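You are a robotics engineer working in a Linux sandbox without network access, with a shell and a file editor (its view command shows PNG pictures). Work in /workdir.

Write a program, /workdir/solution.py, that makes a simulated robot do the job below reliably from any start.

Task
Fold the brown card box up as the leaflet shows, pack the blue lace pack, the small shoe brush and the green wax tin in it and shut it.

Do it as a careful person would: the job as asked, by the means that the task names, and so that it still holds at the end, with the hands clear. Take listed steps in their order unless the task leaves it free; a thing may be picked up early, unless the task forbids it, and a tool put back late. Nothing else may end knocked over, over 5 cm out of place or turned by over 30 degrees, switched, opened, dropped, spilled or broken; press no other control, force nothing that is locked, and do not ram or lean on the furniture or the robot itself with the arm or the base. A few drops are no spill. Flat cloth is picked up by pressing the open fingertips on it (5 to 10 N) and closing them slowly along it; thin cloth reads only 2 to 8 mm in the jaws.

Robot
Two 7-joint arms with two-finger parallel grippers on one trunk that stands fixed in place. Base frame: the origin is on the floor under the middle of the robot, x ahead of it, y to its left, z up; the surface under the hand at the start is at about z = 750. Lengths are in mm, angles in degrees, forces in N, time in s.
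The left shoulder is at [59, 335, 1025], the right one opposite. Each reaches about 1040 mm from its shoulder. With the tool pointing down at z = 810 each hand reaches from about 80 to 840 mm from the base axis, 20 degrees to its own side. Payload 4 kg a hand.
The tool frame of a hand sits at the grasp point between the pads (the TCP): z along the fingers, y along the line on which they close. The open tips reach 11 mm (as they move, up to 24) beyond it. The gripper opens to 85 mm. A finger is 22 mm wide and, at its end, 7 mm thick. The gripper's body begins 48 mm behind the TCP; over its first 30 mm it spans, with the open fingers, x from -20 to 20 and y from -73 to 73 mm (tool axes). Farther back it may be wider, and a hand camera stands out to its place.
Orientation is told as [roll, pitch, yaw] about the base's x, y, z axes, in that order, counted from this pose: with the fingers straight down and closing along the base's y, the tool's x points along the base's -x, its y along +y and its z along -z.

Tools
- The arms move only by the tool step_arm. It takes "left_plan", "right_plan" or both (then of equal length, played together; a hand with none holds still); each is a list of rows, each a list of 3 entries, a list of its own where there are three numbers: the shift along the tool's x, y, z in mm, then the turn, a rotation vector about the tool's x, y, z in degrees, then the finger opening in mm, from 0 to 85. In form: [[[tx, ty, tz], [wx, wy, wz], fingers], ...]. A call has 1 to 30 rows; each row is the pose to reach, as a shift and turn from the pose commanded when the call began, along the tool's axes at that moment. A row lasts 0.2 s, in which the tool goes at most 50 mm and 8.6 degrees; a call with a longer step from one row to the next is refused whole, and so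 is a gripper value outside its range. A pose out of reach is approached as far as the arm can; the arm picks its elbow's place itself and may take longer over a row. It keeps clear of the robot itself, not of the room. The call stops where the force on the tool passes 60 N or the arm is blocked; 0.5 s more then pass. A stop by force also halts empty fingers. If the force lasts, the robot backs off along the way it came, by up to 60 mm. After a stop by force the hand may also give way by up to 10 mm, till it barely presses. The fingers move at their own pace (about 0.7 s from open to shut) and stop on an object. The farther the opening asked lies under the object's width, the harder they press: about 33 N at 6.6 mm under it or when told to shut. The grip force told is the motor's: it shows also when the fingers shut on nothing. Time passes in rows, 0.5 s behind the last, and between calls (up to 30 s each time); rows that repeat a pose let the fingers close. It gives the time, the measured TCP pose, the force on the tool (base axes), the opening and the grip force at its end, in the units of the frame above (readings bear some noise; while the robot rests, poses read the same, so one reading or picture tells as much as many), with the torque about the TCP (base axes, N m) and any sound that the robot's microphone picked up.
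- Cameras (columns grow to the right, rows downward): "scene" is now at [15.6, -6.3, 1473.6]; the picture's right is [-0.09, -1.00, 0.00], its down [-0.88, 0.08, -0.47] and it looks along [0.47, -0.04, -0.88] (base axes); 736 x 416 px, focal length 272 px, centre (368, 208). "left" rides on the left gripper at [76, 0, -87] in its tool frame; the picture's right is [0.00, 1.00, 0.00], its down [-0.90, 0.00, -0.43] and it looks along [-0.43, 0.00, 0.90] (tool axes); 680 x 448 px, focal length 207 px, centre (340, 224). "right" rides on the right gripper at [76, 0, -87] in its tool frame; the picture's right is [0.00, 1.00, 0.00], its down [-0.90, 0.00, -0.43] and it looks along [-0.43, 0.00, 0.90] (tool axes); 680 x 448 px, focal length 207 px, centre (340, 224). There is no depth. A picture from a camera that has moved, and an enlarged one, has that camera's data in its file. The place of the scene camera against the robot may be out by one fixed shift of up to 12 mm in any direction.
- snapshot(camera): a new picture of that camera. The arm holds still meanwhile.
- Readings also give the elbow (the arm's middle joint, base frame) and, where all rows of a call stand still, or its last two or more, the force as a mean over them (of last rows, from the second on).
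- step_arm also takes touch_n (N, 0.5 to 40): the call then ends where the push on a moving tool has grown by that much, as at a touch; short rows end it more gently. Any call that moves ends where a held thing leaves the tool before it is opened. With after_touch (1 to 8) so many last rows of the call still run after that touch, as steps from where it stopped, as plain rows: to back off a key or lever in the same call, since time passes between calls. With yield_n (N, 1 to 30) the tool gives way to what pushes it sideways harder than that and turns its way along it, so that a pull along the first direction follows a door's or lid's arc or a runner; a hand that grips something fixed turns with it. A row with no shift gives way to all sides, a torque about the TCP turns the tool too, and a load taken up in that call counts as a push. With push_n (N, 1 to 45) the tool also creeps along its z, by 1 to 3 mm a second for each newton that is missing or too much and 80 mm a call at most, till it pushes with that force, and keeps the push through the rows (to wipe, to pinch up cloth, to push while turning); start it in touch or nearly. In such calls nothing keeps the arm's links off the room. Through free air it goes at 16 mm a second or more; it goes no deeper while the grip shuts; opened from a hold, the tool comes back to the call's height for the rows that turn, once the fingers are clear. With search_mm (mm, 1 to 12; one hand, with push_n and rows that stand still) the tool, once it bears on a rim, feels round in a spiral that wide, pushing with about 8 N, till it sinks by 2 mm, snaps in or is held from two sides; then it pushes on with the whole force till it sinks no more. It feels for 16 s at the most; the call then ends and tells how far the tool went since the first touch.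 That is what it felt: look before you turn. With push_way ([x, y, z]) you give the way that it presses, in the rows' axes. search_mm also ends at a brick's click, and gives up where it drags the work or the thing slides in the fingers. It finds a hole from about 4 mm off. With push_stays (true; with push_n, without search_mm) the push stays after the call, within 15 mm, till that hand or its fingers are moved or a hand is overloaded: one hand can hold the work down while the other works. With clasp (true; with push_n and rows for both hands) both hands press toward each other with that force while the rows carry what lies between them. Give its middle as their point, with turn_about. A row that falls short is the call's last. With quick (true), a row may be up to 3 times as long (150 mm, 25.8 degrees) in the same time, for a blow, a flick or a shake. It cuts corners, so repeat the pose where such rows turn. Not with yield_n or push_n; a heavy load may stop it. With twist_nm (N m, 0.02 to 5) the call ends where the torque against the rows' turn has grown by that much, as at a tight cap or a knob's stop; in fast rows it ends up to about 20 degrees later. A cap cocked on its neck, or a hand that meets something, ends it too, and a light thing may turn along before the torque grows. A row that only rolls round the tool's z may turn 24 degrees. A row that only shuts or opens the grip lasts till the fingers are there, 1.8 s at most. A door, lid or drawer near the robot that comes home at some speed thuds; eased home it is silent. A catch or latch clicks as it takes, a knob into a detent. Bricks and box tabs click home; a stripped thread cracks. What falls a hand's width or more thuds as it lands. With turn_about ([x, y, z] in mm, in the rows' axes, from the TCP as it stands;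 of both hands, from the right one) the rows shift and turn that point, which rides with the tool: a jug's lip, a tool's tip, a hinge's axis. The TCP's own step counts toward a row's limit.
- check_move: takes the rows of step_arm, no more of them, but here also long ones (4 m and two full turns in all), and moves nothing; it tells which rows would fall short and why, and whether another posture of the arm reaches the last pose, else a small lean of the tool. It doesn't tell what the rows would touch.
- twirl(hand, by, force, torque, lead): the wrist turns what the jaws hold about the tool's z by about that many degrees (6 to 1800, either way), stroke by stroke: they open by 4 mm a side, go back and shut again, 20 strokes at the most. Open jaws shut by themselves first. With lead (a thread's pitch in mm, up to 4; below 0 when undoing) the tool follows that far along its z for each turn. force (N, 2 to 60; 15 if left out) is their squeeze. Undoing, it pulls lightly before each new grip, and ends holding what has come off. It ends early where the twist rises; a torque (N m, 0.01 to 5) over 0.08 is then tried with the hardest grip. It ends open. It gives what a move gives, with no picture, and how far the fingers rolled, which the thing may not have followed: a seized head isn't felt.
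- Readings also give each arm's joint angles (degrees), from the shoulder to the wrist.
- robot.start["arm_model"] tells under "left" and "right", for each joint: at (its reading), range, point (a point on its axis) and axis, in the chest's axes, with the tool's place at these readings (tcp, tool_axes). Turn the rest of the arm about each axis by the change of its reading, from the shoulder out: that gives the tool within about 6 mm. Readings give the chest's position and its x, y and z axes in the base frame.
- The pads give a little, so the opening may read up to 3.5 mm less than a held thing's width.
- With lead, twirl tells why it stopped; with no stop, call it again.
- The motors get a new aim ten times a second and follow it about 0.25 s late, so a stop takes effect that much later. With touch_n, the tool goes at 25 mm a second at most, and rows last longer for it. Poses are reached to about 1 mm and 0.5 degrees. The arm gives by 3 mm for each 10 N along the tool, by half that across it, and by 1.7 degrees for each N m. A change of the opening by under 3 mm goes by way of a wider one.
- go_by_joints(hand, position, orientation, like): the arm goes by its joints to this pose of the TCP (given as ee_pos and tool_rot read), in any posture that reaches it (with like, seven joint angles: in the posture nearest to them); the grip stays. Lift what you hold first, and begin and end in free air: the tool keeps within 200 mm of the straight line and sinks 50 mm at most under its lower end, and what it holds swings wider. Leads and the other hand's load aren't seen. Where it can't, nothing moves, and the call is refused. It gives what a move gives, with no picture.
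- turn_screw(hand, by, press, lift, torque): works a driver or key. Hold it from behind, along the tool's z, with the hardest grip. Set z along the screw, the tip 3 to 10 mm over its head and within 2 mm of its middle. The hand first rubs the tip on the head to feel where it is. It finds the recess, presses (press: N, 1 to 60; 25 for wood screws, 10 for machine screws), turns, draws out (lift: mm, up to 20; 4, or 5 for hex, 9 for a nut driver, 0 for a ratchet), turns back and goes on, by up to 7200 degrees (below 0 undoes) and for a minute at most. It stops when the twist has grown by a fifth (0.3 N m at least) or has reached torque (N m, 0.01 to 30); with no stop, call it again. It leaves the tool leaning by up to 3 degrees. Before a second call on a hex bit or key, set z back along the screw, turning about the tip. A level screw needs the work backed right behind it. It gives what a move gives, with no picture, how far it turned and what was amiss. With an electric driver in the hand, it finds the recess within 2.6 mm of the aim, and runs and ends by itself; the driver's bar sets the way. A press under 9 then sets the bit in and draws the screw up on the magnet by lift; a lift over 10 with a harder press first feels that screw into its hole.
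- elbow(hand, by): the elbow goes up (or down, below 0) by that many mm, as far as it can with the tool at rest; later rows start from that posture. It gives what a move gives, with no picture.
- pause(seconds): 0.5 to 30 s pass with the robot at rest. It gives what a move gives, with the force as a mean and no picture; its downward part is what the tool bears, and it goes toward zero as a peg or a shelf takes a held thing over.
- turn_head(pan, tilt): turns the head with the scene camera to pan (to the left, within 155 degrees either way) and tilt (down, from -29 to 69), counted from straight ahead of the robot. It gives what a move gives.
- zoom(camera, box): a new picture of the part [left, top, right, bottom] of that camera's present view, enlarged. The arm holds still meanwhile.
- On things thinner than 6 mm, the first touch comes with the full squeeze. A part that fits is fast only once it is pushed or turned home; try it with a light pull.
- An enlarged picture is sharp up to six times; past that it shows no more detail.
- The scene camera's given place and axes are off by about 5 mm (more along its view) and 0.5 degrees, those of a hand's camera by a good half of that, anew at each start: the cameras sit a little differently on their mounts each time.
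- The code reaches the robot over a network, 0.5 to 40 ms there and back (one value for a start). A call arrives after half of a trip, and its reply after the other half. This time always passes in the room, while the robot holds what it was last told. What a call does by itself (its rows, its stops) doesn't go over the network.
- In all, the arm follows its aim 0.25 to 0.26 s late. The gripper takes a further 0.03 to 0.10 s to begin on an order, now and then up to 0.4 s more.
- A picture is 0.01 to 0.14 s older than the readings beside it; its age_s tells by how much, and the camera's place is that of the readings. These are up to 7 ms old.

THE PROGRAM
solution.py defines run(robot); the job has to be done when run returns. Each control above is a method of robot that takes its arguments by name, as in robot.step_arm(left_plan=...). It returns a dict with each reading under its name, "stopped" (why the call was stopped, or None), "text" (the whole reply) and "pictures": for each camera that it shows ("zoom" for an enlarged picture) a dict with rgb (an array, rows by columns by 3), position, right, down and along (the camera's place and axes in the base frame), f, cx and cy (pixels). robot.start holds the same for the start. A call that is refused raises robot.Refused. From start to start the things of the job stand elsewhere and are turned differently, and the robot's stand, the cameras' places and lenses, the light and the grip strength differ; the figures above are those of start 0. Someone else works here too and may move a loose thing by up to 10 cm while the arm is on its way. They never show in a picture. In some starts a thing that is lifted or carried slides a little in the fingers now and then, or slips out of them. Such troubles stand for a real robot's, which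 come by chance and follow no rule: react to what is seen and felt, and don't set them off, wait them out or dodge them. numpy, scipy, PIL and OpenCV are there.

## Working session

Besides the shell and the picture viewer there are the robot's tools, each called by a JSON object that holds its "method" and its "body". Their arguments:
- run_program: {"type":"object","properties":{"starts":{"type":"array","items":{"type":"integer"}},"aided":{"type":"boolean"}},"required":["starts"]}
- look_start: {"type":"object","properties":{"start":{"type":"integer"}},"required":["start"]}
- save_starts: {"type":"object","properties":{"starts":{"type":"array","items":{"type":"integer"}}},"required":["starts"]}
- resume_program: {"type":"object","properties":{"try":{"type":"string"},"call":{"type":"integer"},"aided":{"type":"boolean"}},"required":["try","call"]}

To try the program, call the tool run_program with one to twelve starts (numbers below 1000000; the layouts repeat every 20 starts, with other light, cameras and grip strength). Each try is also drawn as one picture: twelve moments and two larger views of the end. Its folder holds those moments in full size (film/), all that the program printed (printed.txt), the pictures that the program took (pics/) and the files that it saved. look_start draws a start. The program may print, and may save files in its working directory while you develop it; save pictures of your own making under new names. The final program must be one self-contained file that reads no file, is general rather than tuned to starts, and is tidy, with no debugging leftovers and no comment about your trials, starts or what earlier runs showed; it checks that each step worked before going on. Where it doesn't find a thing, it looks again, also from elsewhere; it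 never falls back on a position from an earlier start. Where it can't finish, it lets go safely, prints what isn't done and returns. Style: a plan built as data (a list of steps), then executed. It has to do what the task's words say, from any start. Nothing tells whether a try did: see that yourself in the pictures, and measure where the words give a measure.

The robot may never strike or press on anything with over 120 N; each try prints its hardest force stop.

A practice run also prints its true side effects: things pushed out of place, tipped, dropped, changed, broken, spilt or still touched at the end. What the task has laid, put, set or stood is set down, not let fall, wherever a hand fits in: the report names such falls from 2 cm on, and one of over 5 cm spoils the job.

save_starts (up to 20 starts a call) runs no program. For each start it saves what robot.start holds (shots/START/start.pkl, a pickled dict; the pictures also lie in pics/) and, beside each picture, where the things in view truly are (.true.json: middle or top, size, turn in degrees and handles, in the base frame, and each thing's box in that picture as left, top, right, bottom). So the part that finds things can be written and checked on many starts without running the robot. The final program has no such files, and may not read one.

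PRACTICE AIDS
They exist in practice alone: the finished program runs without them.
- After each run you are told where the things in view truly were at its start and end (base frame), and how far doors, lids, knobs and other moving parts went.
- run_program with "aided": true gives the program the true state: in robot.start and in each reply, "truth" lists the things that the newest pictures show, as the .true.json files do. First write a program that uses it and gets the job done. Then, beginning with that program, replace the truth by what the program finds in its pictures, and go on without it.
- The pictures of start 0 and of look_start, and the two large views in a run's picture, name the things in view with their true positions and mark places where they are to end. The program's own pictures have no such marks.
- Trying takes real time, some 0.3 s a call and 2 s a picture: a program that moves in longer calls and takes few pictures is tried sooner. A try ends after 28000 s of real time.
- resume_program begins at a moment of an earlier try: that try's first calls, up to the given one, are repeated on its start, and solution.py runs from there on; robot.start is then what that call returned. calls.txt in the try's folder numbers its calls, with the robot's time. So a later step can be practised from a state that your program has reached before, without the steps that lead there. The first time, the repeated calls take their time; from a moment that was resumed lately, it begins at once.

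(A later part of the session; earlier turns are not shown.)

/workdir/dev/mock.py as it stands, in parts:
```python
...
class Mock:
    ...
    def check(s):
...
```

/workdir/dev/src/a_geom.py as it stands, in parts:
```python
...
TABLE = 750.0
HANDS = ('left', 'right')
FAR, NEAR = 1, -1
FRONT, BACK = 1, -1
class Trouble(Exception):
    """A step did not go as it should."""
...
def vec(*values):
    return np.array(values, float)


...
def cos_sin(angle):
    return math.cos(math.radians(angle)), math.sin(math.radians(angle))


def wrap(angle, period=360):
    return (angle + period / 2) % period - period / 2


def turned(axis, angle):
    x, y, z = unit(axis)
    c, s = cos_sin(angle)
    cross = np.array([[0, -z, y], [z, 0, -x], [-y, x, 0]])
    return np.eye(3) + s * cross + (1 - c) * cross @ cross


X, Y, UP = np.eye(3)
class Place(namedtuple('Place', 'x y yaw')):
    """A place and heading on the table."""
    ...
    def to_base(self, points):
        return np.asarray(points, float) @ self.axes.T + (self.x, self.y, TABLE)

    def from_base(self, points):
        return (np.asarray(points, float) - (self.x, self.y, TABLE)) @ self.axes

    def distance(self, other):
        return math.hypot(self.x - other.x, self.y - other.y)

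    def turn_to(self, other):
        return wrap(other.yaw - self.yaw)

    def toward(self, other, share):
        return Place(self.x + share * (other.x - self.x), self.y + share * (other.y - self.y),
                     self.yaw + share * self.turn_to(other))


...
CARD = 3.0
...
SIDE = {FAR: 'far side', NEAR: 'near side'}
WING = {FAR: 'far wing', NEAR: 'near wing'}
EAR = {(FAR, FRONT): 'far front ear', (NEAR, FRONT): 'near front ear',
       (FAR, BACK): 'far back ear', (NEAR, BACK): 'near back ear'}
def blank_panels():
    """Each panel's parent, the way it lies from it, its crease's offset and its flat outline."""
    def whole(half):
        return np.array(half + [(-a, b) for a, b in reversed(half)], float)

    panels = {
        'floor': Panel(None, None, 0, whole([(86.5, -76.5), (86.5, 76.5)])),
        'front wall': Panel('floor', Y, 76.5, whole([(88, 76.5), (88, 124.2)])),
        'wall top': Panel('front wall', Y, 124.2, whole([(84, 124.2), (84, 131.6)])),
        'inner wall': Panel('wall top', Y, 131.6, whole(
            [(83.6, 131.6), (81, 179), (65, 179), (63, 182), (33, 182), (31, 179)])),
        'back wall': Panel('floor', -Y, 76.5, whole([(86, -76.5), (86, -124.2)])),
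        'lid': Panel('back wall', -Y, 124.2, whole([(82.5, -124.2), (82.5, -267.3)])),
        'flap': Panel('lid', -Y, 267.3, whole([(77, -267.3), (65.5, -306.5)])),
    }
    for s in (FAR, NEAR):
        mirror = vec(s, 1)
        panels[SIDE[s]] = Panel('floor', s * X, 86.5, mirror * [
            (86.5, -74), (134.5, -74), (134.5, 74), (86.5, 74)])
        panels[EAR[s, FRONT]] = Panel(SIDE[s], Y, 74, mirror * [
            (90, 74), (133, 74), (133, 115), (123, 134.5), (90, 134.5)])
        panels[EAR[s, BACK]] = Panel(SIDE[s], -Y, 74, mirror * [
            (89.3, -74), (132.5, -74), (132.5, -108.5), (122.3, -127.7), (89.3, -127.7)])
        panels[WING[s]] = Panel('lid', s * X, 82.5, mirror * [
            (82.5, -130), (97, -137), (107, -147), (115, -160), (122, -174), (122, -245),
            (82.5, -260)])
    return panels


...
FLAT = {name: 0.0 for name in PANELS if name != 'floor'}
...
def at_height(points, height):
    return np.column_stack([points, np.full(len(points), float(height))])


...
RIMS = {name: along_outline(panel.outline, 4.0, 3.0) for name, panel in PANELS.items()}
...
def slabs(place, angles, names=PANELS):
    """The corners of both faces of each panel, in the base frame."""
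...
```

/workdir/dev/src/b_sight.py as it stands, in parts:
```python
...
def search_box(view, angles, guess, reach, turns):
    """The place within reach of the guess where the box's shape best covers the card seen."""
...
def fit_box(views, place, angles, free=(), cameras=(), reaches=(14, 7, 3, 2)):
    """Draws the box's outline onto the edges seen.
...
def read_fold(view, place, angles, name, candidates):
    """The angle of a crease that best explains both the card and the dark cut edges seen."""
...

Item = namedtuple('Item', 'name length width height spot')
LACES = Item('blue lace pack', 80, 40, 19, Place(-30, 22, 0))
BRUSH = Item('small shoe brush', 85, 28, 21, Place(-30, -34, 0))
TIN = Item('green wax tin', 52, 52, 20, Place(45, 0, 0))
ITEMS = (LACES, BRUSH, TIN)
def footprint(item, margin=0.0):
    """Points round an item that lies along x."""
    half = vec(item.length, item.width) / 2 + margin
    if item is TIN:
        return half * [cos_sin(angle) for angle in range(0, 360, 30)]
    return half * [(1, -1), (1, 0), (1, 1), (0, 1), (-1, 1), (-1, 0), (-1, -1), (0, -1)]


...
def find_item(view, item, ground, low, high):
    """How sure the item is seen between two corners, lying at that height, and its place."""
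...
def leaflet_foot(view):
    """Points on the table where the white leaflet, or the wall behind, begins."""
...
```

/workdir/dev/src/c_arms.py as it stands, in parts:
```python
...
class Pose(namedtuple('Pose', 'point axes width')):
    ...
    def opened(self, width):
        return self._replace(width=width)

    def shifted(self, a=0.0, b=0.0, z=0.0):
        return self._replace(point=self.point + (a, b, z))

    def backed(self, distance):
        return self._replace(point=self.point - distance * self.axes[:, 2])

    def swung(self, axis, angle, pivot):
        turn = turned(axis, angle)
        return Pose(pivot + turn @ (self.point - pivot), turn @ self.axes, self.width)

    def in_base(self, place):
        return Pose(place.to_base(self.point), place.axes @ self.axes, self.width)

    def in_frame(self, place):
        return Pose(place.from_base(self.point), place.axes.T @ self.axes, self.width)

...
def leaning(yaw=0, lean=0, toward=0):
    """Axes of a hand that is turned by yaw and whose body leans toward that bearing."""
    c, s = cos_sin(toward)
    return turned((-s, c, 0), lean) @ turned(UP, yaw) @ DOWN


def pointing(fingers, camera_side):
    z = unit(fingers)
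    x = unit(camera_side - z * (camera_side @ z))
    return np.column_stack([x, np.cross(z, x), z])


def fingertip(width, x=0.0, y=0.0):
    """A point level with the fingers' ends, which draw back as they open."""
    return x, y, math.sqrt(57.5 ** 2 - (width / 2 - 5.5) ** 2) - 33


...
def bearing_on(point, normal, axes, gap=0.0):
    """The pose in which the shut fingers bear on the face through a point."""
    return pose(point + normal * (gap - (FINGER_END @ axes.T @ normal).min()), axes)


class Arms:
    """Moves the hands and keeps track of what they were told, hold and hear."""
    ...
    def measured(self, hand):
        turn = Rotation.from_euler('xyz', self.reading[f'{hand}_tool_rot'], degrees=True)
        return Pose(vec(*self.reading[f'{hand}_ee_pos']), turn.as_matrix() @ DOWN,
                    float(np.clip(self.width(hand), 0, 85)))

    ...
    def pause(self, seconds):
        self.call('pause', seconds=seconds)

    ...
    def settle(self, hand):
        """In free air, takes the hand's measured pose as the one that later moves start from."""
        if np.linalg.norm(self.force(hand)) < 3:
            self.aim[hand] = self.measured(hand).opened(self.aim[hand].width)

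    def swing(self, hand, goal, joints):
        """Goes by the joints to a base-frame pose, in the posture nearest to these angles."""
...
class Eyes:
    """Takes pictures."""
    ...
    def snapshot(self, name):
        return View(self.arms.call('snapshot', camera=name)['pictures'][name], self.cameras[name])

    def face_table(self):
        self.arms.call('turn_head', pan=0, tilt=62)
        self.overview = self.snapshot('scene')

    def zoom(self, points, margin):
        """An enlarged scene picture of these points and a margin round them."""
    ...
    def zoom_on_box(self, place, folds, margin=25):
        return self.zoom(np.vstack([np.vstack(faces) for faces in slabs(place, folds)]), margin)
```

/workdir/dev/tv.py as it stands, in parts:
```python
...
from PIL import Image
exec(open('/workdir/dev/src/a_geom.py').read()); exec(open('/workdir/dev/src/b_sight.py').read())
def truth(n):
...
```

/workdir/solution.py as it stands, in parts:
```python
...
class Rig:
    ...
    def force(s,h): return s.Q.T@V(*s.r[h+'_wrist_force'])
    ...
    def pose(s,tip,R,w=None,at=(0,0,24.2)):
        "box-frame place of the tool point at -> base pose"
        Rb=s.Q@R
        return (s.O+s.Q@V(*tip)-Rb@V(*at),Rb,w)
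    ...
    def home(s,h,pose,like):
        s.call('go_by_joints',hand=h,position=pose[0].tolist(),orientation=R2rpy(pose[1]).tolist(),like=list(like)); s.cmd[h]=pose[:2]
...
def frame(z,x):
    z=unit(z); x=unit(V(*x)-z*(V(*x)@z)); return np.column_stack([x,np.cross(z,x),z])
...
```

```bash
cd /workdir/dev; cat > src/d_job.py <<'E'


# ---------------------------------------------------------------------------------- the job

Stance = namedtuple('Stance', 'hand waiting joints')
LEFT_FOR_SIDES = Stance('left', pose((0, 240, 170), leaning(0, 15, 90)),
                        (0, 25, -15, 95, 0, 60, 160))
LEFT_FOR_WALLS = Stance('left', pose((0, 240, 170), leaning(180, 15, 90)),
                        (20, 30, 0, 100, 0, 45, -20))
LEFT_FOR_LID = Stance('left', pose((0, 150, 170), leaning(180, 30, 90)),
                      (10, 24, 0, 114, -60, 48, 30))
RIGHT_FOR_SIDES = Stance('right', pose((0, -220, 260), leaning(-90, 15, 270)),
                         (-50, 20, -45, 95, 0, 72, 100))
RIGHT_FOR_LID = Stance('right', pose((0, -290, 245), leaning(180, 40, 270)),
                       (-45, 40, -40, 95, 30, 60, -20))
TABLE_AREA = vec(160, -60), vec(760, 470)
FLOOR_AREA = vec(*[(a, b, 0) for a in (-65, 65) for b in (-60, 60)])


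class Job:
    """The robot, and what is known of the box and of the things round it."""

    def __init__(self, robot):
        self.arms = Arms(robot)
        self.eyes = Eyes(self.arms)
        self.box = None
        self.folds = dict(FLAT)
        self.loose = {}
        self.leaflet = None
        self.stances = {}
        self.holds = {}

    # ------------------------------------------------------------------------------ moving

    def go(self, **ways):
        """Moves the hands through poses given in the box's frame."""
        return self.arms.go(self.box, **ways)

    def aimed(self, hand):
        return self.arms.aim[hand].in_frame(self.box)

    def hover(self, hand, way):
        """Moves a hand through free air and lets it come to rest."""
        self.go(**{hand: way}, step=45, rest=1)
        self.arms.settle(hand)

    def park(self, *hands):
        for hand in hands:
            self.release(hand)
        ways = {hand: self.stances[hand].waiting for hand in hands}
        if any(np.linalg.norm(way.point - self.aimed(hand).point) > 20
               for hand, way in ways.items()):
            self.go(**ways, step=45)

    def take_stance(self, stance):
        """Brings an arm into the posture from which it works in the steps that follow."""
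        if self.stances[stance.hand] is not stance:
            self.park(stance.hand)
            self.arms.swing(stance.hand, stance.waiting.in_base(self.box), stance.joints)
            self.stances[stance.hand] = stance

    def hold(self, hand, name, way_out, least_width=None):
        """Notes that a hand holds the box, and how it gets away from there."""
        self.holds[hand] = name, way_out
        if least_width is not None:
            self.arms.least_width[hand] = least_width

    def holding(self, hand):
        return self.holds.get(hand, (None,))[0]

    def release(self, hand):
        self.arms.least_width.pop(hand, None)
        if hand in self.holds:
            self.holds.pop(hand)[1](self)

    def let_go(self):
        """From anywhere: opens a little, draws the hands back along their fingers and parks them."""
        self.arms.least_width.clear()
        self.holds.clear()
        for hand in self.stances:
            now = self.arms.measured(hand).in_frame(ROOM)
            if now.tip[2] < 165:
                loose = now.opened(min(85, now.width + 10))
                self.arms.go(ROOM, **{hand: [loose, loose, loose.backed(15)]}, step=8)
                self.arms.go(ROOM, **{hand: [loose.backed(70), loose.backed(70).shifted(z=50)]})
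        if self.box:
            self.park(*self.stances)

    # ------------------------------------------------------------------------------ looking

    def look(self, **ranges):
        """Finds the box again, and reads the creases for which a range of angles is given."""
        ranges = {name.replace('_', ' '): np.arange(low, high + 1, 2.0)
                  for name, (low, high) in ranges.items()}
        free = [name for name in ('back wall', 'lid') if self.folds['back wall'] > 10]
        guess = self.box
        for margin in (25, 140, 25):
            view = self.eyes.zoom_on_box(guess, self.folds, margin)
            if margin > 25:
                guess = search_box(view, self.folds, guess, 140, range(-45, 46, 3))
                continue
            folds = self.folds
            for _ in range(2):
                for name, candidates in ranges.items():
                    folds = {**folds, name: read_fold(view, guess, folds, name, candidates)}
                guess, folds, agreement = fit_box([view], guess, folds, free)
            if agreement > 0.6:
                self.box, self.folds = guess, folds
                return
            guess = self.box
        raise Trouble('the box is not to be seen')

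    def expect(self, least, *names):
        """Looks at these creases, and complains of any that stands at less than the angle."""
        self.look(**{name.replace(' ', '_'): (-30, 120) for name in names})
        for name in names:
            if self.folds[name] < least:
                raise Trouble(f'the {name} stands at only {self.folds[name]:.0f} degrees')

    def see_loose_things(self):
        """Notes where the things that are still on the table lie."""
        view = self.eyes.zoom(at_height(np.array(TABLE_AREA), TABLE), 30)
        sightings = {item: find_item(view, item, 0, *TABLE_AREA) for item in ITEMS}
        self.loose = {item: place for item, (score, place) in sightings.items()
                      if score > item.sure and not in_box(self.box, place)}

    def see_packed(self, *items):
        """The places, in the box's frame, of those of these things that are seen in the box."""
        floor = self.box.to_base(FLOOR_AREA)
        view = self.eyes.zoom(floor, 60)
        sightings = {item: find_item(view, item, CARD, floor.min(0)[:2], floor.max(0)[:2])
                     for item in items}
        return {item: self.box.sees(place) for item, (score, place) in sightings.items()
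                if score > 0.3 and in_box(self.box, place)}

    # ------------------------------------------------------------------------------ room to work

    def loose_points(self, but=None):
        return [point for item, place in self.loose.items() if item is not but
                for point in place.to_base(at_height(footprint(item), 0))]

    def leaflet_at(self, low, high):
        """How far ahead the leaflet begins between these two y."""
        x, y = self.leaflet.T
        return x[(y > low) & (y < high)].min(initial=900)

    def work_place(self, ahead, beside, y_range=(-195, -120), x_most=430, yaw=0):
        """A place for the box that leaves this much room to the leaflet and the loose things."""
        nearest = min((point[1] for point in self.loose_points()), default=np.inf)
        y = float(np.clip(nearest - beside, *y_range))
        return Place(min(x_most, self.leaflet_at(y - 250, y + 130) - ahead), y, yaw)

    def clearest_path(self, goal):
        """Places through which the box gets to the goal with most room round it."""
        obstacles = np.vstack([at_height(self.leaflet[::3], TABLE), *self.loose_points()])
        corners = np.vstack([faces[0] for faces in slabs(ROOM, self.folds)])
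        outline = cv2.convexHull(corners[:, :2].astype(np.float32))

        def room(path):
            places = [start.toward(end, share) for start, end in zip([self.box] + path, path)
                      for share in np.linspace(0.2, 1, 5)]
            return min(25, *(-cv2.pointPolygonTest(outline, (float(a), float(b)), True)
                             for place in places for a, b, _ in place.from_base(obstacles)))

        middle = self.box.toward(goal, 0.5)
        return max([[goal], [self.box._replace(yaw=goal.yaw), goal],
                    [goal._replace(yaw=self.box.yaw), goal],
                    [middle._replace(x=middle.x - 50, y=middle.y - 30), goal]], key=room)


def in_box(box, place):
    return bool(np.all(np.abs(box.sees(place)[:2]) < (80, 70)))
E
python3 - <<'E'
s=open('src/a_geom.py').read()
s=s.replace('''    def toward(self, other, share):
        return Place(''','''    def sees(self, other):
        """Another place, in this one's frame."""
        return Place(*self.from_base((other.x, other.y, 0))[:2], self.turn_to(other))

    def toward(self, other, share):
        return Place(''')
open('src/a_geom.py','w').write(s)
s=open('src/b_sight.py').read()
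s=s.replace("'name length width height spot')","'name length width height sure spot')").replace("19, Place(-30, 22, 0)","19, 0.35, Place(-28, 22, 0)").replace("21, Place(-30, -34, 0)","21, 0.7, Place(-27, -34, 0)").replace("20, Place(45, 0, 0)","20, 0.2, Place(46, 0, 0)")
open('src/b_sight.py','w').write(s)
E
cat > src/e_steps.py <<'E'


# ---------------------------------------------------------------------------------- holds

SLOT_AXES = leaning(-90, 35, 270)
SLOT_LINE = 71.0


def at_slots(b, z, width):
    """The right hand with the lower corners of its pads over the two slots."""
    return pose((0, b, z), SLOT_AXES, width, fingertip(max(width, 58), x=-11))


def grip_slots(job):
    """The right hand pinches the strip of floor between the slots, so that it can lift the blank."""
    def way_out(job):
        loose = job.aimed('right').opened(66)
        job.go(right=[loose, loose.backed(1), loose.backed(1), loose.backed(6).shifted(z=8)], step=4)
        job.go(right=loose.backed(20).shifted(z=40))

    for nudge in (0, 1.5, -1.5):
        for _ in range(3):
            job.hover('right', at_slots(SLOT_LINE, 60, 72))
            fit = fit_box([job.eyes.snapshot('right')], job.box, job.folds)
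            if fit.agreement > 0.6 and fit.place.distance(job.box) < 8:
                job.box = fit.place
                break
            job.park('right')
            job.look()
        b = SLOT_LINE + nudge
        job.hover('right', at_slots(b, 8, 72))
        job.go(right=at_slots(b, -4, 72), step=2, touch=3)
        job.go(right=[at_slots(b, 0, width) for width in (68, 63, 58, 50)], rest=3)
        if 56 < job.arms.width('right') < 61:
            job.go(right=at_slots(b, 0.8, 50))
            job.hold('right', 'slots', way_out, least_width=54)
            return
        way_out(job)
    raise Trouble('the fingers do not catch in the slots')


def at_side(angle, width, out=0.0):
    """The right hand across the far side, near its crease."""
    c, s = cos_sin(angle)
    rising = vec(c, 0, s)
    body = math.cos(math.radians(25)) * rising - math.sin(math.radians(25)) * Y
    return pose(vec(86.5, -35, 1.5) + 15 * rising + out * body, pointing(-body, Y), width)


def grip_side(job):
    def way_out(job):
        held = job.aimed('right')
        job.go(right=[held.opened(10), held.opened(20), held.opened(20).backed(80)])

    job.take_stance(RIGHT_FOR_SIDES)
    job.hover('right', [at_side(82, 34, out=90), at_side(82, 34, out=55)])
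    job.go(right=at_side(82, 34), step=20, rest=1)
    job.go(right=[at_side(82, width) for width in (24, 14, 0)], rest=2)
    job.hold('right', 'side', way_out, least_width=1.5)
    if not 1.5 < job.arms.width('right') < 6:
        raise Trouble('the far side is not between the fingers')


def at_wall(width, z=12.0):
    """The left hand across the finished front wall."""
    return pose((-6, 73.3, z), leaning(180), width)


def grip_wall(job):
    def way_out(job):
        loose = job.aimed('left').opened(28)
        job.go(left=[loose, loose, loose.backed(75)], step=25)

    job.take_stance(LEFT_FOR_WALLS)
    job.hover('left', at_wall(30, z=67))
    job.go(left=[at_wall(30), at_wall(18), at_wall(0)], step=20, rest=2)
    job.hold('left', 'wall', way_out, least_width=6)
    if not 6 < job.arms.width('left') < 14:
        raise Trouble('the front wall is not between the fingers')


def press_floor(job, hand):
    """A hand holds the box down on its floor with shut fingers."""
    b, axes = (-35, SLOT_AXES) if hand == 'right' else (50, leaning(0, 15, 90))

    def over(gap):
        return bearing_on(vec(0, b, CARD), UP, axes, gap)

    job.release(hand)
    job.hover(hand, [over(90), over(14), over(4)])
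    job.go(**{hand: over(-10 if hand == 'right' else -12)}, step=4)
    job.hold(hand, 'floor', lambda job: job.go(**{hand: [over(2), over(95)]}))
    if job.arms.force(hand)[2] < 8:
        raise Trouble('the fingers do not bear on the floor')


GRIPS = {'slots': ('right', grip_slots, 6), 'side': ('right', grip_side, 0),
         'wall': ('left', grip_wall, 0)}


def bring_box(job, goal, grip, near_enough=6):
    """Takes hold of the box in the given way, unless it is held so, and brings it to the goal."""
    hand, take, lift = GRIPS[grip]
    if job.holding(hand) != grip:
        job.release(hand)
        take(job)
    if job.box.distance(goal) < near_enough and abs(job.box.turn_to(goal)) < near_enough / 3:
        return
    held = at_wall(0) if grip == 'wall' else job.aimed(hand)
    way = [held.shifted(z=lift).in_base(place).in_frame(goal)
           for place in [job.box] + job.clearest_path(goal)]
    job.arms.go(goal, **{hand: way + [held]}, step=18, turn=3.5)
    job.box = goal
    job.look()
    if job.box.distance(goal) > 12 or abs(job.box.turn_to(goal)) > 5:
        raise Trouble('the box did not follow the hand')


def keep_in_place(job, goal, grip):
    """Looks at the box, and brings it back if it has got far from where there is room to work."""
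    job.park(*HANDS)
    job.look()
    if job.box.distance(goal) > 25 or abs(job.box.turn_to(goal)) > 9:
        bring_box(job, goal, grip)
        job.park(*HANDS)
        job.look()


# ---------------------------------------------------------------------------------- surveying

def survey(job):
    """Finds the blank, the leaflet and the loose things."""
    job.arms.swing('right', pose((420, -380, 190), leaning(-90, 10, 270)).in_base(ROOM),
                   RIGHT_FOR_SIDES.joints)
    job.stances['right'] = RIGHT_FOR_SIDES
    job.arms.swing('left', lookout(20).in_base(ROOM), (0, 20, -15, 95, 5, 68, 150))
    job.stances['left'] = LEFT_FOR_SIDES
    job.eyes.face_table()
    job.leaflet = leaflet_foot(job.eyes.overview)
    job.box = find_blank(job)
    job.see_loose_things()


def lookout(yaw):
    """Where the left hand hides nothing from the scene camera."""
    return pose((400, 350, 250), leaning(yaw))


def find_blank(job):
    middle = Place(420, -70, 0)
    for post in (None, (380, -120, 260), (420, 40, 260)):
        if post:
            job.arms.go(ROOM, right=pose(post, leaning(0), 85))
        view = job.eyes.snapshot('right') if post else job.eyes.overview
        guess = search_box(view, FLAT, middle, 240, range(-90, 91, 4))
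        fit = fit_box([view], guess, FLAT, reaches=(25, 14, 7, 3))
        if fit.agreement > 0.5:
            return fit.place
    raise Trouble('the blank is not to be seen')


def calibrate(job):
    """Learns how the cameras sit, from pictures of the blank with the hand turned both ways."""
    eyes = job.eyes
    for camera in eyes.cameras.values():
        camera.mount = np.zeros(6)
    job.park('right')
    job.look()
    views = [eyes.zoom_on_box(job.box, FLAT)]
    x, y = min(job.box.x, 470), job.box.y - 70
    for way in ([(30, 0)], [(0, -90), (-30, -180)]):
        job.arms.go(ROOM, right=[pose((x + ahead, y, 190), leaning(yaw), 85) for ahead, yaw in way],
                    step=45, rest=1)
        views.append(eyes.snapshot('right'))
    job.hover('right', at_slots(SLOT_LINE, 60, 72))
    views.append(eyes.snapshot('right'))
    before, after = (fit_box([view], job.box, FLAT)
                     for view in (views[0], eyes.zoom_on_box(job.box, FLAT)))
    if after.agreement < 0.5 or after.place.distance(before.place) > 3:
        raise Trouble('the blank has moved')
    fit = fit_box(views, job.box, FLAT, cameras=[eyes.cameras['scene'], eyes.cameras['right']],
                  reaches=(25, 14, 7, 3, 2))
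    if fit.agreement < 0.7:
        raise Trouble('the cameras do not agree')
    job.box = fit.place
    job.leaflet = leaflet_foot(eyes.overview)


# ---------------------------------------------------------------------------------- sides and ears

def sides_place(job, s=NEAR):
    return job.work_place(ahead=215 if s == FAR else 157, beside=240)


def ramp(s, lean, skew):
    """Axes of the left hand with its fingers' narrow face as a ramp under a side, and its foot."""
    (c, sine), (ck, sk) = cos_sin(lean), cos_sin(skew)
    face = vec(-s * c, 0, sine)
    return pointing(-vec(s * sine * ck, sk, c * ck), s * face), (11 * s, 0, SHUT_TIP[2])


def raise_side(job, s):
    """The right hand tips the blank so that the left gets under a side's rim and raises it."""
    job.park('left')
    bring_box(job, sides_place(job, s), 'slots')
    held = job.aimed('right')
    lean = 27
    axes, foot = ramp(s, lean, 32 if s == FAR else 8)
    pivot = vec(-s * (88 if job.folds[SIDE[-s]] > 20 else 134.5), 0, 0)
    full_tip = math.degrees(math.asin(33 / (145 + abs(pivot[0]))))

    def under(angle, tip=0.0, out=0.0):
        (c, sine), (cr, sr) = cos_sin(angle), cos_sin(max(angle, 90 - lean))
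        point = vec(s * (86.5 + 1.5 * sine + 48 * c - 18 * cr + out), 52,
                    1.5 - 1.5 * c + 48 * sine - 18 * sr)
        return pose(pivot + turned(Y, -s * tip) @ (point - pivot), axes, 0, foot)

    job.go(left=under(0, full_tip, out=20).shifted(b=60, z=90),
           right=held.swung(Y, -s * full_tip, pivot))
    job.hover('left', under(0, full_tip, out=16).shifted(z=30))
    job.go(left=[under(0, full_tip, out=14), under(0, full_tip, out=2)], step=20, rest=1)
    angles = (4, 8, 12, 16, 20, 25, 30, 35, 40, 45, 52, 60, 68, 76, 84, 92, 100)
    tips = np.interp(angles, (0, 38), (full_tip, 0))
    job.go(left=[under(angle, tip, out=-3) for angle, tip in zip(angles, tips)],
           right=[held.swung(Y, -s * tip, pivot).shifted(z=-6 * min(1, angle / 45))
                  for angle, tip in zip(angles, tips)], rest=4)
    job.go(left=[under(80), under(60), under(45), under(45, out=18),
                 under(45, out=28).shifted(b=40, z=90)], step=25)
    job.go(left=LEFT_FOR_SIDES.waiting, right=held, step=45)


def side_raised(job, s):
    job.expect(32, SIDE[s])


def over_bend(job, s):
    """The left hand lays a side far over the floor and holds it there, so that it takes a set."""
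    axes, _ = ramp(s, 20, 30) if s == FAR else ramp(s, 18, 12)

    def on(angle, gap=0.0):
        c, sine = cos_sin(angle)
        radius = np.interp(angle, (90, 135), (22, 34))
        point = vec(s * (86.5 + radius * c), 38 if s == FAR else 30, 1.5 + radius * sine)
        return bearing_on(point, vec(s * sine, 0, -c), axes, gap + CARD / 2)

    job.hover('left', [on(90, 44).shifted(b=40, z=90), on(90, 40).shifted(z=25)])
    job.go(left=on(90, 38))
    job.go(left=[on(angle) for angle in (90, *np.linspace(100, 165, 9))], step=12)
    job.arms.pause(6)
    job.go(left=[*map(on, (140, 120, 105, 90)), on(90, 14), on(90, 20).shifted(z=80)], step=20)
    job.go(left=pose((0, 130, 110), leaning()))


def stand_sides(job):
    keep_in_place(job, sides_place(job), 'slots')
    press_floor(job, 'right')
    for s in (FAR, NEAR):
        if job.folds[SIDE[s]] < 77:
            over_bend(job, s)


def sides_stand(job):
    job.park(*HANDS)
    job.expect(77, *SIDE.values())


def fold_ear(job, hand, s, end):
    """A hand sweeps an ear in, well past square, since it springs back by half."""
    c, sine = cos_sin(88)
    rising, inward, onward = vec(s * c, 0, sine), vec(-s * sine, 0, c), end * Y
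    axes = leaning(0 if end == FRONT else -5, 8, 40 * end)

    def on(angle, gap=0.0):
        c, sine = cos_sin(angle)
        point = (vec(s * 86.5, 74 * end, 1.5) + 21 * rising
                 + (43 if end == FRONT else 38) * (c * onward + sine * inward))
        return bearing_on(point, sine * onward - c * inward, axes, gap + CARD / 2)

    job.hover(hand, on(-30, 14).shifted(z=70))
    job.go(**{hand: [on(-30, 12), *map(on, np.linspace(-30, 160, 15))]})
    job.arms.pause(2)
    job.go(**{hand: [*map(on, np.linspace(140, 62, 5)), on(62, 4).shifted(z=75),
                     pose((0, 130 * end, 105), axes)]})


def fold_ears(job, end):
    worker, holder = ('left', 'right') if end == FRONT else ('right', 'left')
    keep_in_place(job, sides_place(job), 'side')
    press_floor(job, holder)
    job.go(**{worker: pose((0, 140 * end, 130), leaning(0 if end == FRONT else -30))}, step=45)
    for s in (NEAR, FAR):
        if job.folds[EAR[s, end]] < 70:
            fold_ear(job, worker, s, end)


def ears_in(job, end):
    job.park(*HANDS)
    job.expect(70, EAR[NEAR, end], EAR[FAR, end])


# ---------------------------------------------------------------------------------- the walls

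def under_end(end, length, angle, a=0.0, out=0.0):
    """Shut fingers, leaning outward, under the rim of a strip that turns about a wall's crease."""
    (c, s), (cr, sr) = cos_sin(angle), cos_sin(max(angle, 50))
    point = (a, end * (76.5 + 1.5 * s + length * c - 16 * cr + out),
             1.5 - 1.5 * c + length * s - 16 * sr)
    return pose(point, leaning(180, 40, 90 * end), 0, (0, 6.5 * end, SHUT_TIP[2]))


def rolling(angle, a, width=None):
    """One finger behind the upright front wall, the other on the inner wall as it comes over."""
    lean = np.interp(angle, (0, 60, 110, 150), (35, 27, 20, 0))
    (c, s), (ct, st) = cos_sin(angle), cos_sin(min(97, 0.85 * angle))
    radius = np.interp(angle, (60, 120), (33, 42))
    b, z = vec(76.5, 49.3) + 7 * vec(-st, ct) + radius * vec(-s, c) + 1.5 * vec(c, s)
    thickness = 6.5 * np.clip((80 + lean - angle) / 20, 0, 1)
    if width is None:
        width = min(52, (80 - b) / cos_sin(lean)[0] - thickness)
    return pose((a, b, z), leaning(180, lean, 90), width,
                fingertip(width, y=width / 2 + thickness))


def pinching(gap, width, lean=0.0, z=8.0):
    """The outer finger on the front wall's foot and the inner one a gap away."""
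    return pose((0, 78, z), leaning(180, lean, 90), width, fingertip(gap, y=-gap / 2))


def raise_front(job):
    """The right hand lifts the box by its far side, and the left raises the front strip."""
    def lifted(angle):
        return 23 * max(0, 1 - angle / 20)

    def holding(angle):
        share = lifted(angle) / 23
        return (at_side(89 - 5 * share, 0).swung(X, 4.2 * share, vec(0, -306, 0))
                .shifted(z=6 * share - 4))

    job.hover('left', under_end(FRONT, 105, 0, 50, out=40).shifted(z=110))
    job.go(left=[under_end(FRONT, 105, 0, 50, out=25).shifted(z=60),
                 under_end(FRONT, 105, 0, 50, out=18).shifted(z=23)], right=holding(0), step=15)
    angles = (0, 4, 8, 12, 16, 20, 25, 30, 38, 46, 54, 62, 70, 78)
    job.go(left=[under_end(FRONT, 105, angle, 50).shifted(z=lifted(angle)) for angle in angles],
           right=[holding(angle) for angle in angles])


def lock_front(job):
    """Rolls the inner wall over the ears and pinches it until both tabs click into their slots."""
    arms = job.arms
    job.go(left=[rolling(0, 30, width=20)] + [rolling(angle, 20) for angle in (10, 20, 30)])
    job.go(left=[rolling(angle, 10) for angle in range(40, 91, 10)])
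    arms.clicks = 0
    job.go(left=[rolling(angle, 0) for angle in (100, 110, 120, 130, 140, 146, 152)])
    for gap in (26, 22, 18, 14, 10):
        job.go(left=pinching(max(gap, arms.width('left') - 5), gap - 5), rest=1)
    for lean in (4, 8, 12, 0) * 3:
        if arms.clicks >= 2:
            break
        job.go(left=pinching(arms.width('left'), 0, lean), rest=1)
    job.go(left=pinching(10, 26), rest=2)
    job.go(left=pinching(10, 26, z=75), step=20)
    job.folds.update({'front wall': 90, 'wall top': 82, 'inner wall': 98})


def build_front(job):
    job.take_stance(LEFT_FOR_WALLS)
    job.park(*HANDS)
    job.look()
    bring_box(job, sides_place(job), 'side', near_enough=25)
    raise_front(job)
    lock_front(job)


def front_locked(job):
    if job.arms.clicks < 2:
        raise Trouble('the tabs did not click')
    job.folds.update(dict.fromkeys(SIDE.values(), 90))
    job.park(*HANDS)
    job.look()


def lid_place(job, s=FAR):
    """Room for the work on the lid; the near wing is reached better with the box farther off."""
    if s == NEAR:
        return job.work_place(105, 135, (-130, -70), x_most=480, yaw=4)
    return job.work_place(157, 135, (-130, -70))


def raise_back(job):
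    """The left hand tips the box by its front wall, and the right raises the back wall and lid."""
    def holding(angle):
        share = max(0, 1 - angle / 12)
        return at_wall(0).swung(X, -5.5 * share, vec(0, 78, 0)).shifted(z=5 * share - 4)

    def under(angle, out=0.0):
        return under_end(BACK, 229, angle, out=out).shifted(z=23 * max(0, 1 - angle / 12))

    bring_box(job, lid_place(job, NEAR), 'wall')
    job.take_stance(RIGHT_FOR_LID)
    job.hover('right', under(0, out=25).shifted(z=67))
    job.go(left=holding(0), right=[under(0, out=25).shifted(z=37), under(0, out=20)], step=20)
    angles = (0, 3, 6, 9, 12, 16, 22, 30, 40, 50, 60, 70, 80, 88, 96, 104)
    job.go(left=[holding(angle) for angle in angles], right=[under(angle) for angle in angles],
           step=45)
    job.arms.pause(2)
    job.go(right=[*map(under, (90, 75, 60, 48)), under(48, out=25),
                  under(48, out=25).shifted(z=70)])


def back_raised(job):
    job.park('right')
    job.look(back_wall=(0, 90))
    if job.folds['back wall'] < 28:
        raise Trouble('the back wall did not rise')


# ---------------------------------------------------------------------------------- wings and flap

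def lid_frame(lid):
    """The lid's crease, the way up along it and its inward normal, given both angles behind it."""
    (c, s), (cl, sl) = cos_sin(lid[0]), cos_sin(lid[0] + lid[1])
    return vec(0, -76.5 - 47.7 * c, 1.5 + 47.7 * s), vec(0, -cl, sl), vec(0, sl, cl)


def lid_at_rest(job):
    return vec(job.folds['back wall'], job.folds['lid'])


def wing_crease(s, lid):
    """A point on a wing's crease, or with s = 0 the flap's; the ways out, in and along it."""
    hinge, up, inward = lid_frame(lid)
    if s:
        return hinge + 82.5 * s * X + 103 * up, s * X, inward, up
    return hinge + 30 * X + 143.1 * up, up, inward, X


def forking(s, lid, angle, width, out=0.0):
    """The right hand with a wing or the flap between its fingers."""
    crease, outward, inward, along = wing_crease(s, lid)
    (c, sine), (ct, st) = cos_sin(angle), cos_sin(12 if s else 74)
    rim = c * outward + sine * inward
    body = ct * along + st * rim
    return pose(crease + (23 if s else 16) * rim + out * body,
                pointing(-body, s * rim if s else along), width, fingertip(width))


def squeezing(s, lid, angle, out=0.0, back=0.0):
    """One finger behind the lid, the other on the wing, round the outside of their crease."""
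    crease, outward, inward, along = wing_crease(s, lid)
    c, sine = cos_sin(angle)
    across, ahead = 28 * c + 1.5 * sine, 28 * sine - 1.5 * c
    body = math.cos(math.radians(18)) * along + math.sin(math.radians(18)) * outward
    on_wing = crease + across * outward + ahead * inward
    on_lid = crease + min(-14, across) * outward - 1.5 * inward
    on_lid += along * ((on_wing - on_lid) @ body) / (along @ body)
    gap = np.linalg.norm(on_wing - on_lid)
    side = np.cross(on_lid - on_wing, body)
    open_way = (across - min(-14, across)) * inward - (ahead + 1.5) * outward
    return pose((on_wing + on_lid) / 2 + out * body - back * inward,
                pointing(-body, -s * np.sign(side @ open_way) * side), gap,
                fingertip(gap, x=-11 * s))


def bend_in(job, s):
    """Takes a wing or the flap between the fingers and turns it in past square."""
    rest = lid_at_rest(job)
    raised = vec(74, 6) if s else vec(24, 0)

    def lid(share):
        return rest + min(1, share) * (raised - rest)

    job.hover('right', forking(s, rest, 0, 70, out=100 if s else 60))
    job.go(right=forking(s, rest, 0, 70), step=25)
    job.go(right=[forking(s, rest, 0, width) for width in (50, 30, 15, 0)], rest=1)
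    if not 1.5 < job.arms.width('right') < 6:
        raise Trouble('the card is not between the fingers')
    job.go(right=[forking(s, lid(angle / 60), angle, 0) for angle in range(7, 106, 7)], rest=3)
    job.go(right=[forking(s, lid((angle - 56) / 49), angle, 0) for angle in range(98, 55, -7)])
    job.go(right=[forking(s, rest, 56, width) for width in (12, 24)], rest=1)
    job.go(right=forking(s, rest, 56, 24, out=95 if s else 50))


def squeeze_wing(job, s):
    """Squeezes a bent wing flat onto the raised lid, twice, so that it stays square."""
    rest, raised = lid_at_rest(job), vec(88, 6)
    rising = [rest + share * (raised - rest) for share in np.linspace(0, 1, 6)]
    job.hover('right', squeezing(s, rest, 35, out=100, back=25))
    job.go(right=squeezing(s, rest, 35, back=25))
    job.go(right=[squeezing(s, lid, 35) for lid in rising], step=20)
    job.go(right=[squeezing(s, raised, angle) for angle in np.linspace(35, 110, 10)])
    for _ in range(2):
        job.go(right=[squeezing(s, raised, angle) for angle in (122, 134, 145, 157, 168)])
        job.arms.pause(2)
        job.go(right=[squeezing(s, raised, angle) for angle in (150, 135, 120)])
    job.go(right=[squeezing(s, raised, angle) for angle in (105, 90, 80)])
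    job.go(right=[squeezing(s, lid, 80) for lid in rising[-2::-1]]
           + [squeezing(s, rest, 80, back=12), squeezing(s, rest, 80, out=100, back=12)])


def hold_for_lid(job, s):
    job.park('right')
    job.look()
    bring_box(job, lid_place(job, s), 'wall', near_enough=12)
    job.go(left=at_wall(0, z=5))


def fold_wing(job, s):
    hold_for_lid(job, s)
    if job.folds[WING[s]] < 30:
        bend_in(job, s)
    squeeze_wing(job, s)


def wing_in(job, s):
    job.park('right')
    job.expect(80, WING[s])


def fold_flap(job):
    hold_for_lid(job, FAR)
    bend_in(job, 0)


def flap_in(job):
    job.park('right')
    job.expect(35, 'flap')


# ---------------------------------------------------------------------------------- packing

def over_item(item, place, bottom, width):
    """The left hand round an item whose underside is at that height."""
    return pose((place.x, place.y, bottom + 9), leaning(place.yaw), width, fingertip(item.width))


def grip_yaw(job, item, place):
    """Across a long item; for the tin, the way that leaves the fingers most room."""
    if item is not TIN:
        return 180 + wrap(place.yaw, 180)
    others = np.vstack([job.box.to_base(at_height(RIMS['floor'][0], 0)),
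                        at_height(job.leaflet, TABLE), *job.loose_points(but=item)])

    def room(yaw):
        fingers = place._replace(yaw=yaw).to_base([(0, -45, 0), (0, 45, 0)])
        return min(40, np.linalg.norm(others[:, None] - fingers, axis=2).min())

    return max((180, 160, 200, 135, 225, 110, 250, 90), key=room)


def seek(job, item):
    """Where an item lies and on what height: first by the scene camera, then by the hand's."""
    job.arms.go(ROOM, left=lookout(180), step=45)
    job.look()
    job.see_loose_things()
    if item in job.loose:
        return job.loose[item], 0.0
    packed = job.see_packed(item)
    if item in packed:
        return Place(*job.box.to_base((*packed[item][:2], 0))[:2],
                     job.box.yaw + packed[item].yaw), CARD
    for post in ((330, 260, 230), (520, 260, 230), (job.box.x - 60, job.box.y + 130, 230)):
        job.arms.go(ROOM, left=pose(post, leaning(180), 85), step=45)
        score, place = find_item(job.eyes.snapshot('left'), item, 0, *TABLE_AREA)
        if score > item.sure:
            return place, 0.0
    raise Trouble(f'the {item.name} is not to be seen')


def pick_up(job, item):
    """Grips the item where it lies; returns that place and the height of its underside."""
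    arms = job.arms
    place, ground = seek(job, item)
    opening = item.width + (14 if ground else 26)
    for _ in range(3):
        place = place._replace(yaw=grip_yaw(job, item, place))
        arms.go(ROOM, left=over_item(item, place, 100, opening), step=45, rest=1)
        arms.settle('left')
        centre = vec(place.x, place.y)
        reach = 25 if ground else 125
        score, seen = find_item(job.eyes.snapshot('left'), item, ground,
                                centre - reach, centre + reach)
        if score < (0.25 if ground else 0.7 * item.sure):
            raise Trouble(f'the {item.name} is no longer there')
        moved, place = seen.distance(place) > 15, seen._replace(
            yaw=place.yaw + (0 if item is TIN else wrap(seen.yaw - place.yaw, 180)))
        if not moved:
            break
    arms.go(ROOM, left=over_item(item, place, 55 if ground else 30, opening))
    if arms.go(ROOM, left=over_item(item, place, ground, opening), step=5, touch=6):
        raise Trouble(f'the fingers met something on the way down to the {item.name}')
    arms.go(ROOM, left=[over_item(item, place, ground, item.width + more) for more in (8, -8)],
            rest=2)
    if abs(arms.width('left') - item.width + 1) > 4:
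        raise Trouble(f'the {item.name} is not between the fingers')
    arms.least_width['left'] = item.width - 5
    return place, ground


def set_down(job, item, place, ground):
    """Lowers the held item till it touches; lets go only if that is on the ground meant."""
    arms = job.arms
    arms.go(ROOM, left=over_item(item, place, ground - 4, item.width - 8), step=5, touch=5)
    now = arms.aim['left'].in_frame(ROOM)
    if now.point[2] - over_item(item, place, ground, 0).point[2] > 11:
        return False
    del arms.least_width['left']
    loose = now.opened(item.width + 10)
    arms.go(ROOM, left=loose, rest=2)
    arms.go(ROOM, left=[loose.shifted(z=25), loose.shifted(z=110)], step=25)
    return True


def pack(job, item):
    """Carries an item low to the box, lifts it over the front wall and sets it down inside."""
    job.take_stance(LEFT_FOR_WALLS)
    job.park('right')
    job.release('left')
    source, ground = pick_up(job, item)

    def beside_box(b):
        return Place(*job.box.to_base((item.spot.x, b, 0))[:2], 180 + job.box.yaw)

    def held(place, bottom):
        return over_item(item, place, bottom, item.width - 8)

    spot = beside_box(item.spot.y)
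    clear = source._replace(x=min(source.x, job.leaflet_at(spot.y, source.y + 60) - 90))
    if job.box.sees(source).y > 135:
        way = [held(source, 30), held(clear, 30), held(beside_box(135), 30),
               held(beside_box(125), 64), held(spot, 64)]
    else:
        way = [held(source, 64), held(clear, 64), held(spot, 64)]
    job.arms.go(ROOM, left=way)
    if not set_down(job, item, spot, CARD):
        job.arms.go(ROOM, left=way[::-1])
        set_down(job, item, source, ground)
        raise Trouble(f'the {item.name} met something on the way into the box')


def lies_well(item, place):
    """Clear of where the wings and the flap come in, and of the other things' spots."""
    a, b, _ = place.to_base(at_height(footprint(item), 0)).T
    inside = np.abs(a).max() < 78 and -66 < b.min() and b.max() < 58
    return inside and (item is ITEMS[-1] or place.distance(item.spot) < 10)


def packed(job, *items):
    job.arms.go(ROOM, left=lookout(180), step=45)
    job.look()
    seen = job.see_packed(*items)
    for item in items:
        if item not in seen or not lies_well(item, seen[item]):
            raise Trouble(f'the {item.name} does not lie in its place in the box')


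# ---------------------------------------------------------------------------------- shutting

def behind_lid(angle, radius, gap=0.0):
    """The right hand's upper finger on the lid's outside; the lower backs the back wall."""
    wall = min(90, angle - 5)
    hinge, up, inward = lid_frame((wall, angle - wall))
    point = hinge + radius * up - 1.5 * inward
    run = point[1] + 78
    lean = 55 if run < 30 or radius > 46 else math.degrees(math.acos(min(1, run / 54)))
    axes = leaning(180, lean, 270)
    bulge = (vec((0, 0, 0), (0, -6.5, 0), (0, -13, -8)) @ axes.T @ inward).max()
    return pose(point - (gap + bulge) * inward, axes, 54, fingertip(54, y=-27))


def on_wall_top(z):
    return pose((0, 73.5, 51 + z), leaning(180, 45, 90), 0, (0, -6.5, SHUT_TIP[2]))


def on_flap(angle, fold, radius=20, gap=0.0):
    """The left hand's lower finger on the flap's outside."""
    hinge, up, inward = lid_frame((90, angle - 90))
    c, s = cos_sin(fold)
    point = hinge + 143.1 * up + radius * (c * up + s * inward) + (1.5 + gap) * (s * up - c * inward)
    return pose(point, leaning(180, 40, 90), 27, fingertip(27, y=-13.5))


def on_lid(angle, lean=12, width=44):
    """The left hand's upper finger on top of the lid."""
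    hinge, up, inward = lid_frame((90, angle - 90))
    return pose(hinge + 126 * up - 1.5 * inward, leaning(180, lean, 90), width,
                fingertip(width, y=width / 2))


def shut(job):
    """The right hand brings the lid over; the left tucks the flap in and pushes the lid home."""
    keep_in_place(job, lid_place(job), 'wall')
    rest = lid_at_rest(job).sum() + 1
    job.take_stance(LEFT_FOR_LID)
    job.hover('right', [behind_lid(rest, 175, gap=40), behind_lid(rest, 122, gap=12)])
    job.hover('left', [on_wall_top(50), on_wall_top(8)])
    job.go(left=on_wall_top(-8), step=4)
    if job.arms.force('left')[2] < 5:
        raise Trouble('the fingers do not bear on the front wall')
    job.go(right=[behind_lid(angle, 122) for angle in np.linspace(rest + 5, 120, 13)])
    job.go(right=[behind_lid(120, radius) for radius in (100, 80, 60, 42)]
           + [behind_lid(angle, 42) for angle in (126, 132, 138, 144)], step=20)
    job.go(left=[on_wall_top(3), on_wall_top(14).backed(40), on_flap(144, 40, radius=60, gap=30),
                 on_flap(144, 48, gap=14)])
    course = [*zip(np.linspace(144, 152, 8), np.linspace(53, 118, 8)),
              *((angle, 118) for angle in (156, 160, 163, 166, 169))]
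    for part in (course[:8], course[8:]):
        job.go(left=[on_flap(angle, fold) for angle, fold in part],
               right=[behind_lid(angle, 42) for angle, _ in part])
    job.go(left=[on_lid(169, lean, width)
                 for lean, width in ((34, 28), (26, 32), (18, 38), (12, 44))])
    angles = (172, 175, 178, 180)
    job.go(left=[on_lid(angle) for angle in angles],
           right=[behind_lid(angle - 1, 42) for angle in angles], step=15)
    job.arms.pause(4)
    job.go(right=[job.aimed('right').backed(distance) for distance in (5, 12, 90)], step=12)
    job.go(left=[on_lid(180).shifted(z=z) for z in (3, 10, 60)], step=8)
    job.folds.update({'back wall': 90, 'lid': 90, 'flap': 90, **dict.fromkeys(WING.values(), 90)})


def stays_shut(job):
    job.park(*HANDS)
    job.arms.pause(3)
    job.look(lid=(0, 100))
    if lid_at_rest(job).sum() < 174:
        raise Trouble('the lid stands open')


# ---------------------------------------------------------------------------------- the plan

Step = namedtuple('Step', 'name act check arguments')
TRIES = 4


def make_plan():
    plan = [Step('find the blank and the things', survey, None, ()),
            Step('align the cameras', calibrate, None, ())]
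    plan += [Step(f'raise the {SIDE[s]}', raise_side, side_raised, (s,)) for s in (FAR, NEAR)]
    plan += [Step('stand the sides upright', stand_sides, sides_stand, ()),
             Step('fold the front ears in', fold_ears, ears_in, (FRONT,)),
             Step('fold the back ears in', fold_ears, ears_in, (BACK,)),
             Step('roll the front wall over into its slots', build_front, front_locked, ()),
             Step('raise the back wall', raise_back, back_raised, ())]
    plan += [Step(f'fold the {WING[s]} in', fold_wing, wing_in, (s,)) for s in (NEAR, FAR)]
    plan += [Step('fold the flap in', fold_flap, flap_in, ())]
    plan += [Step(f'pack the {item.name}', pack, packed, (item,)) for item in ITEMS]
    plan += [Step('shut the lid', shut, stays_shut, ())]
    return plan


def carry_out(job, step):
    """Tries a step until its check passes; after each failure the hands let go and draw back."""
    for _ in range(TRIES):
        try:
            step.act(job, *step.arguments)
            if step.check:
                step.check(job, *step.arguments)
            return True
        except Trouble as trouble:
            print(f'Trying to {step.name}: {trouble}.')
        try:
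            job.let_go()
        except Trouble as trouble:
            print(f'Drawing the hands back: {trouble}.')
    return False


def run(robot):
    job = Job(robot)
    plan = make_plan()
    for index, step in enumerate(plan):
        if not carry_out(job, step):
            print('Not done:', '; '.join(step.name for step in plan[index:]) + '.')
            return
    print('The box is folded, packed and shut.')
E
cat > build.sh <<'E'
#!/bin/bash
# build.sh [extra files]: solution.py = src/* + extras (debug only)
cd /workdir/dev; cat src/*.py "$@" > ../solution.py; python3 -m py_compile ../solution.py && wc -l ../solution.py
E
chmod +x build.sh; ./build.sh; awk 'length>100{print FILENAME": "FNR}' src/*.py
```

```text
1661 ../solution.py
src/d_job.py: 77
src/e_steps.py: 15
src/e_steps.py: 18
src/e_steps.py: 678
```

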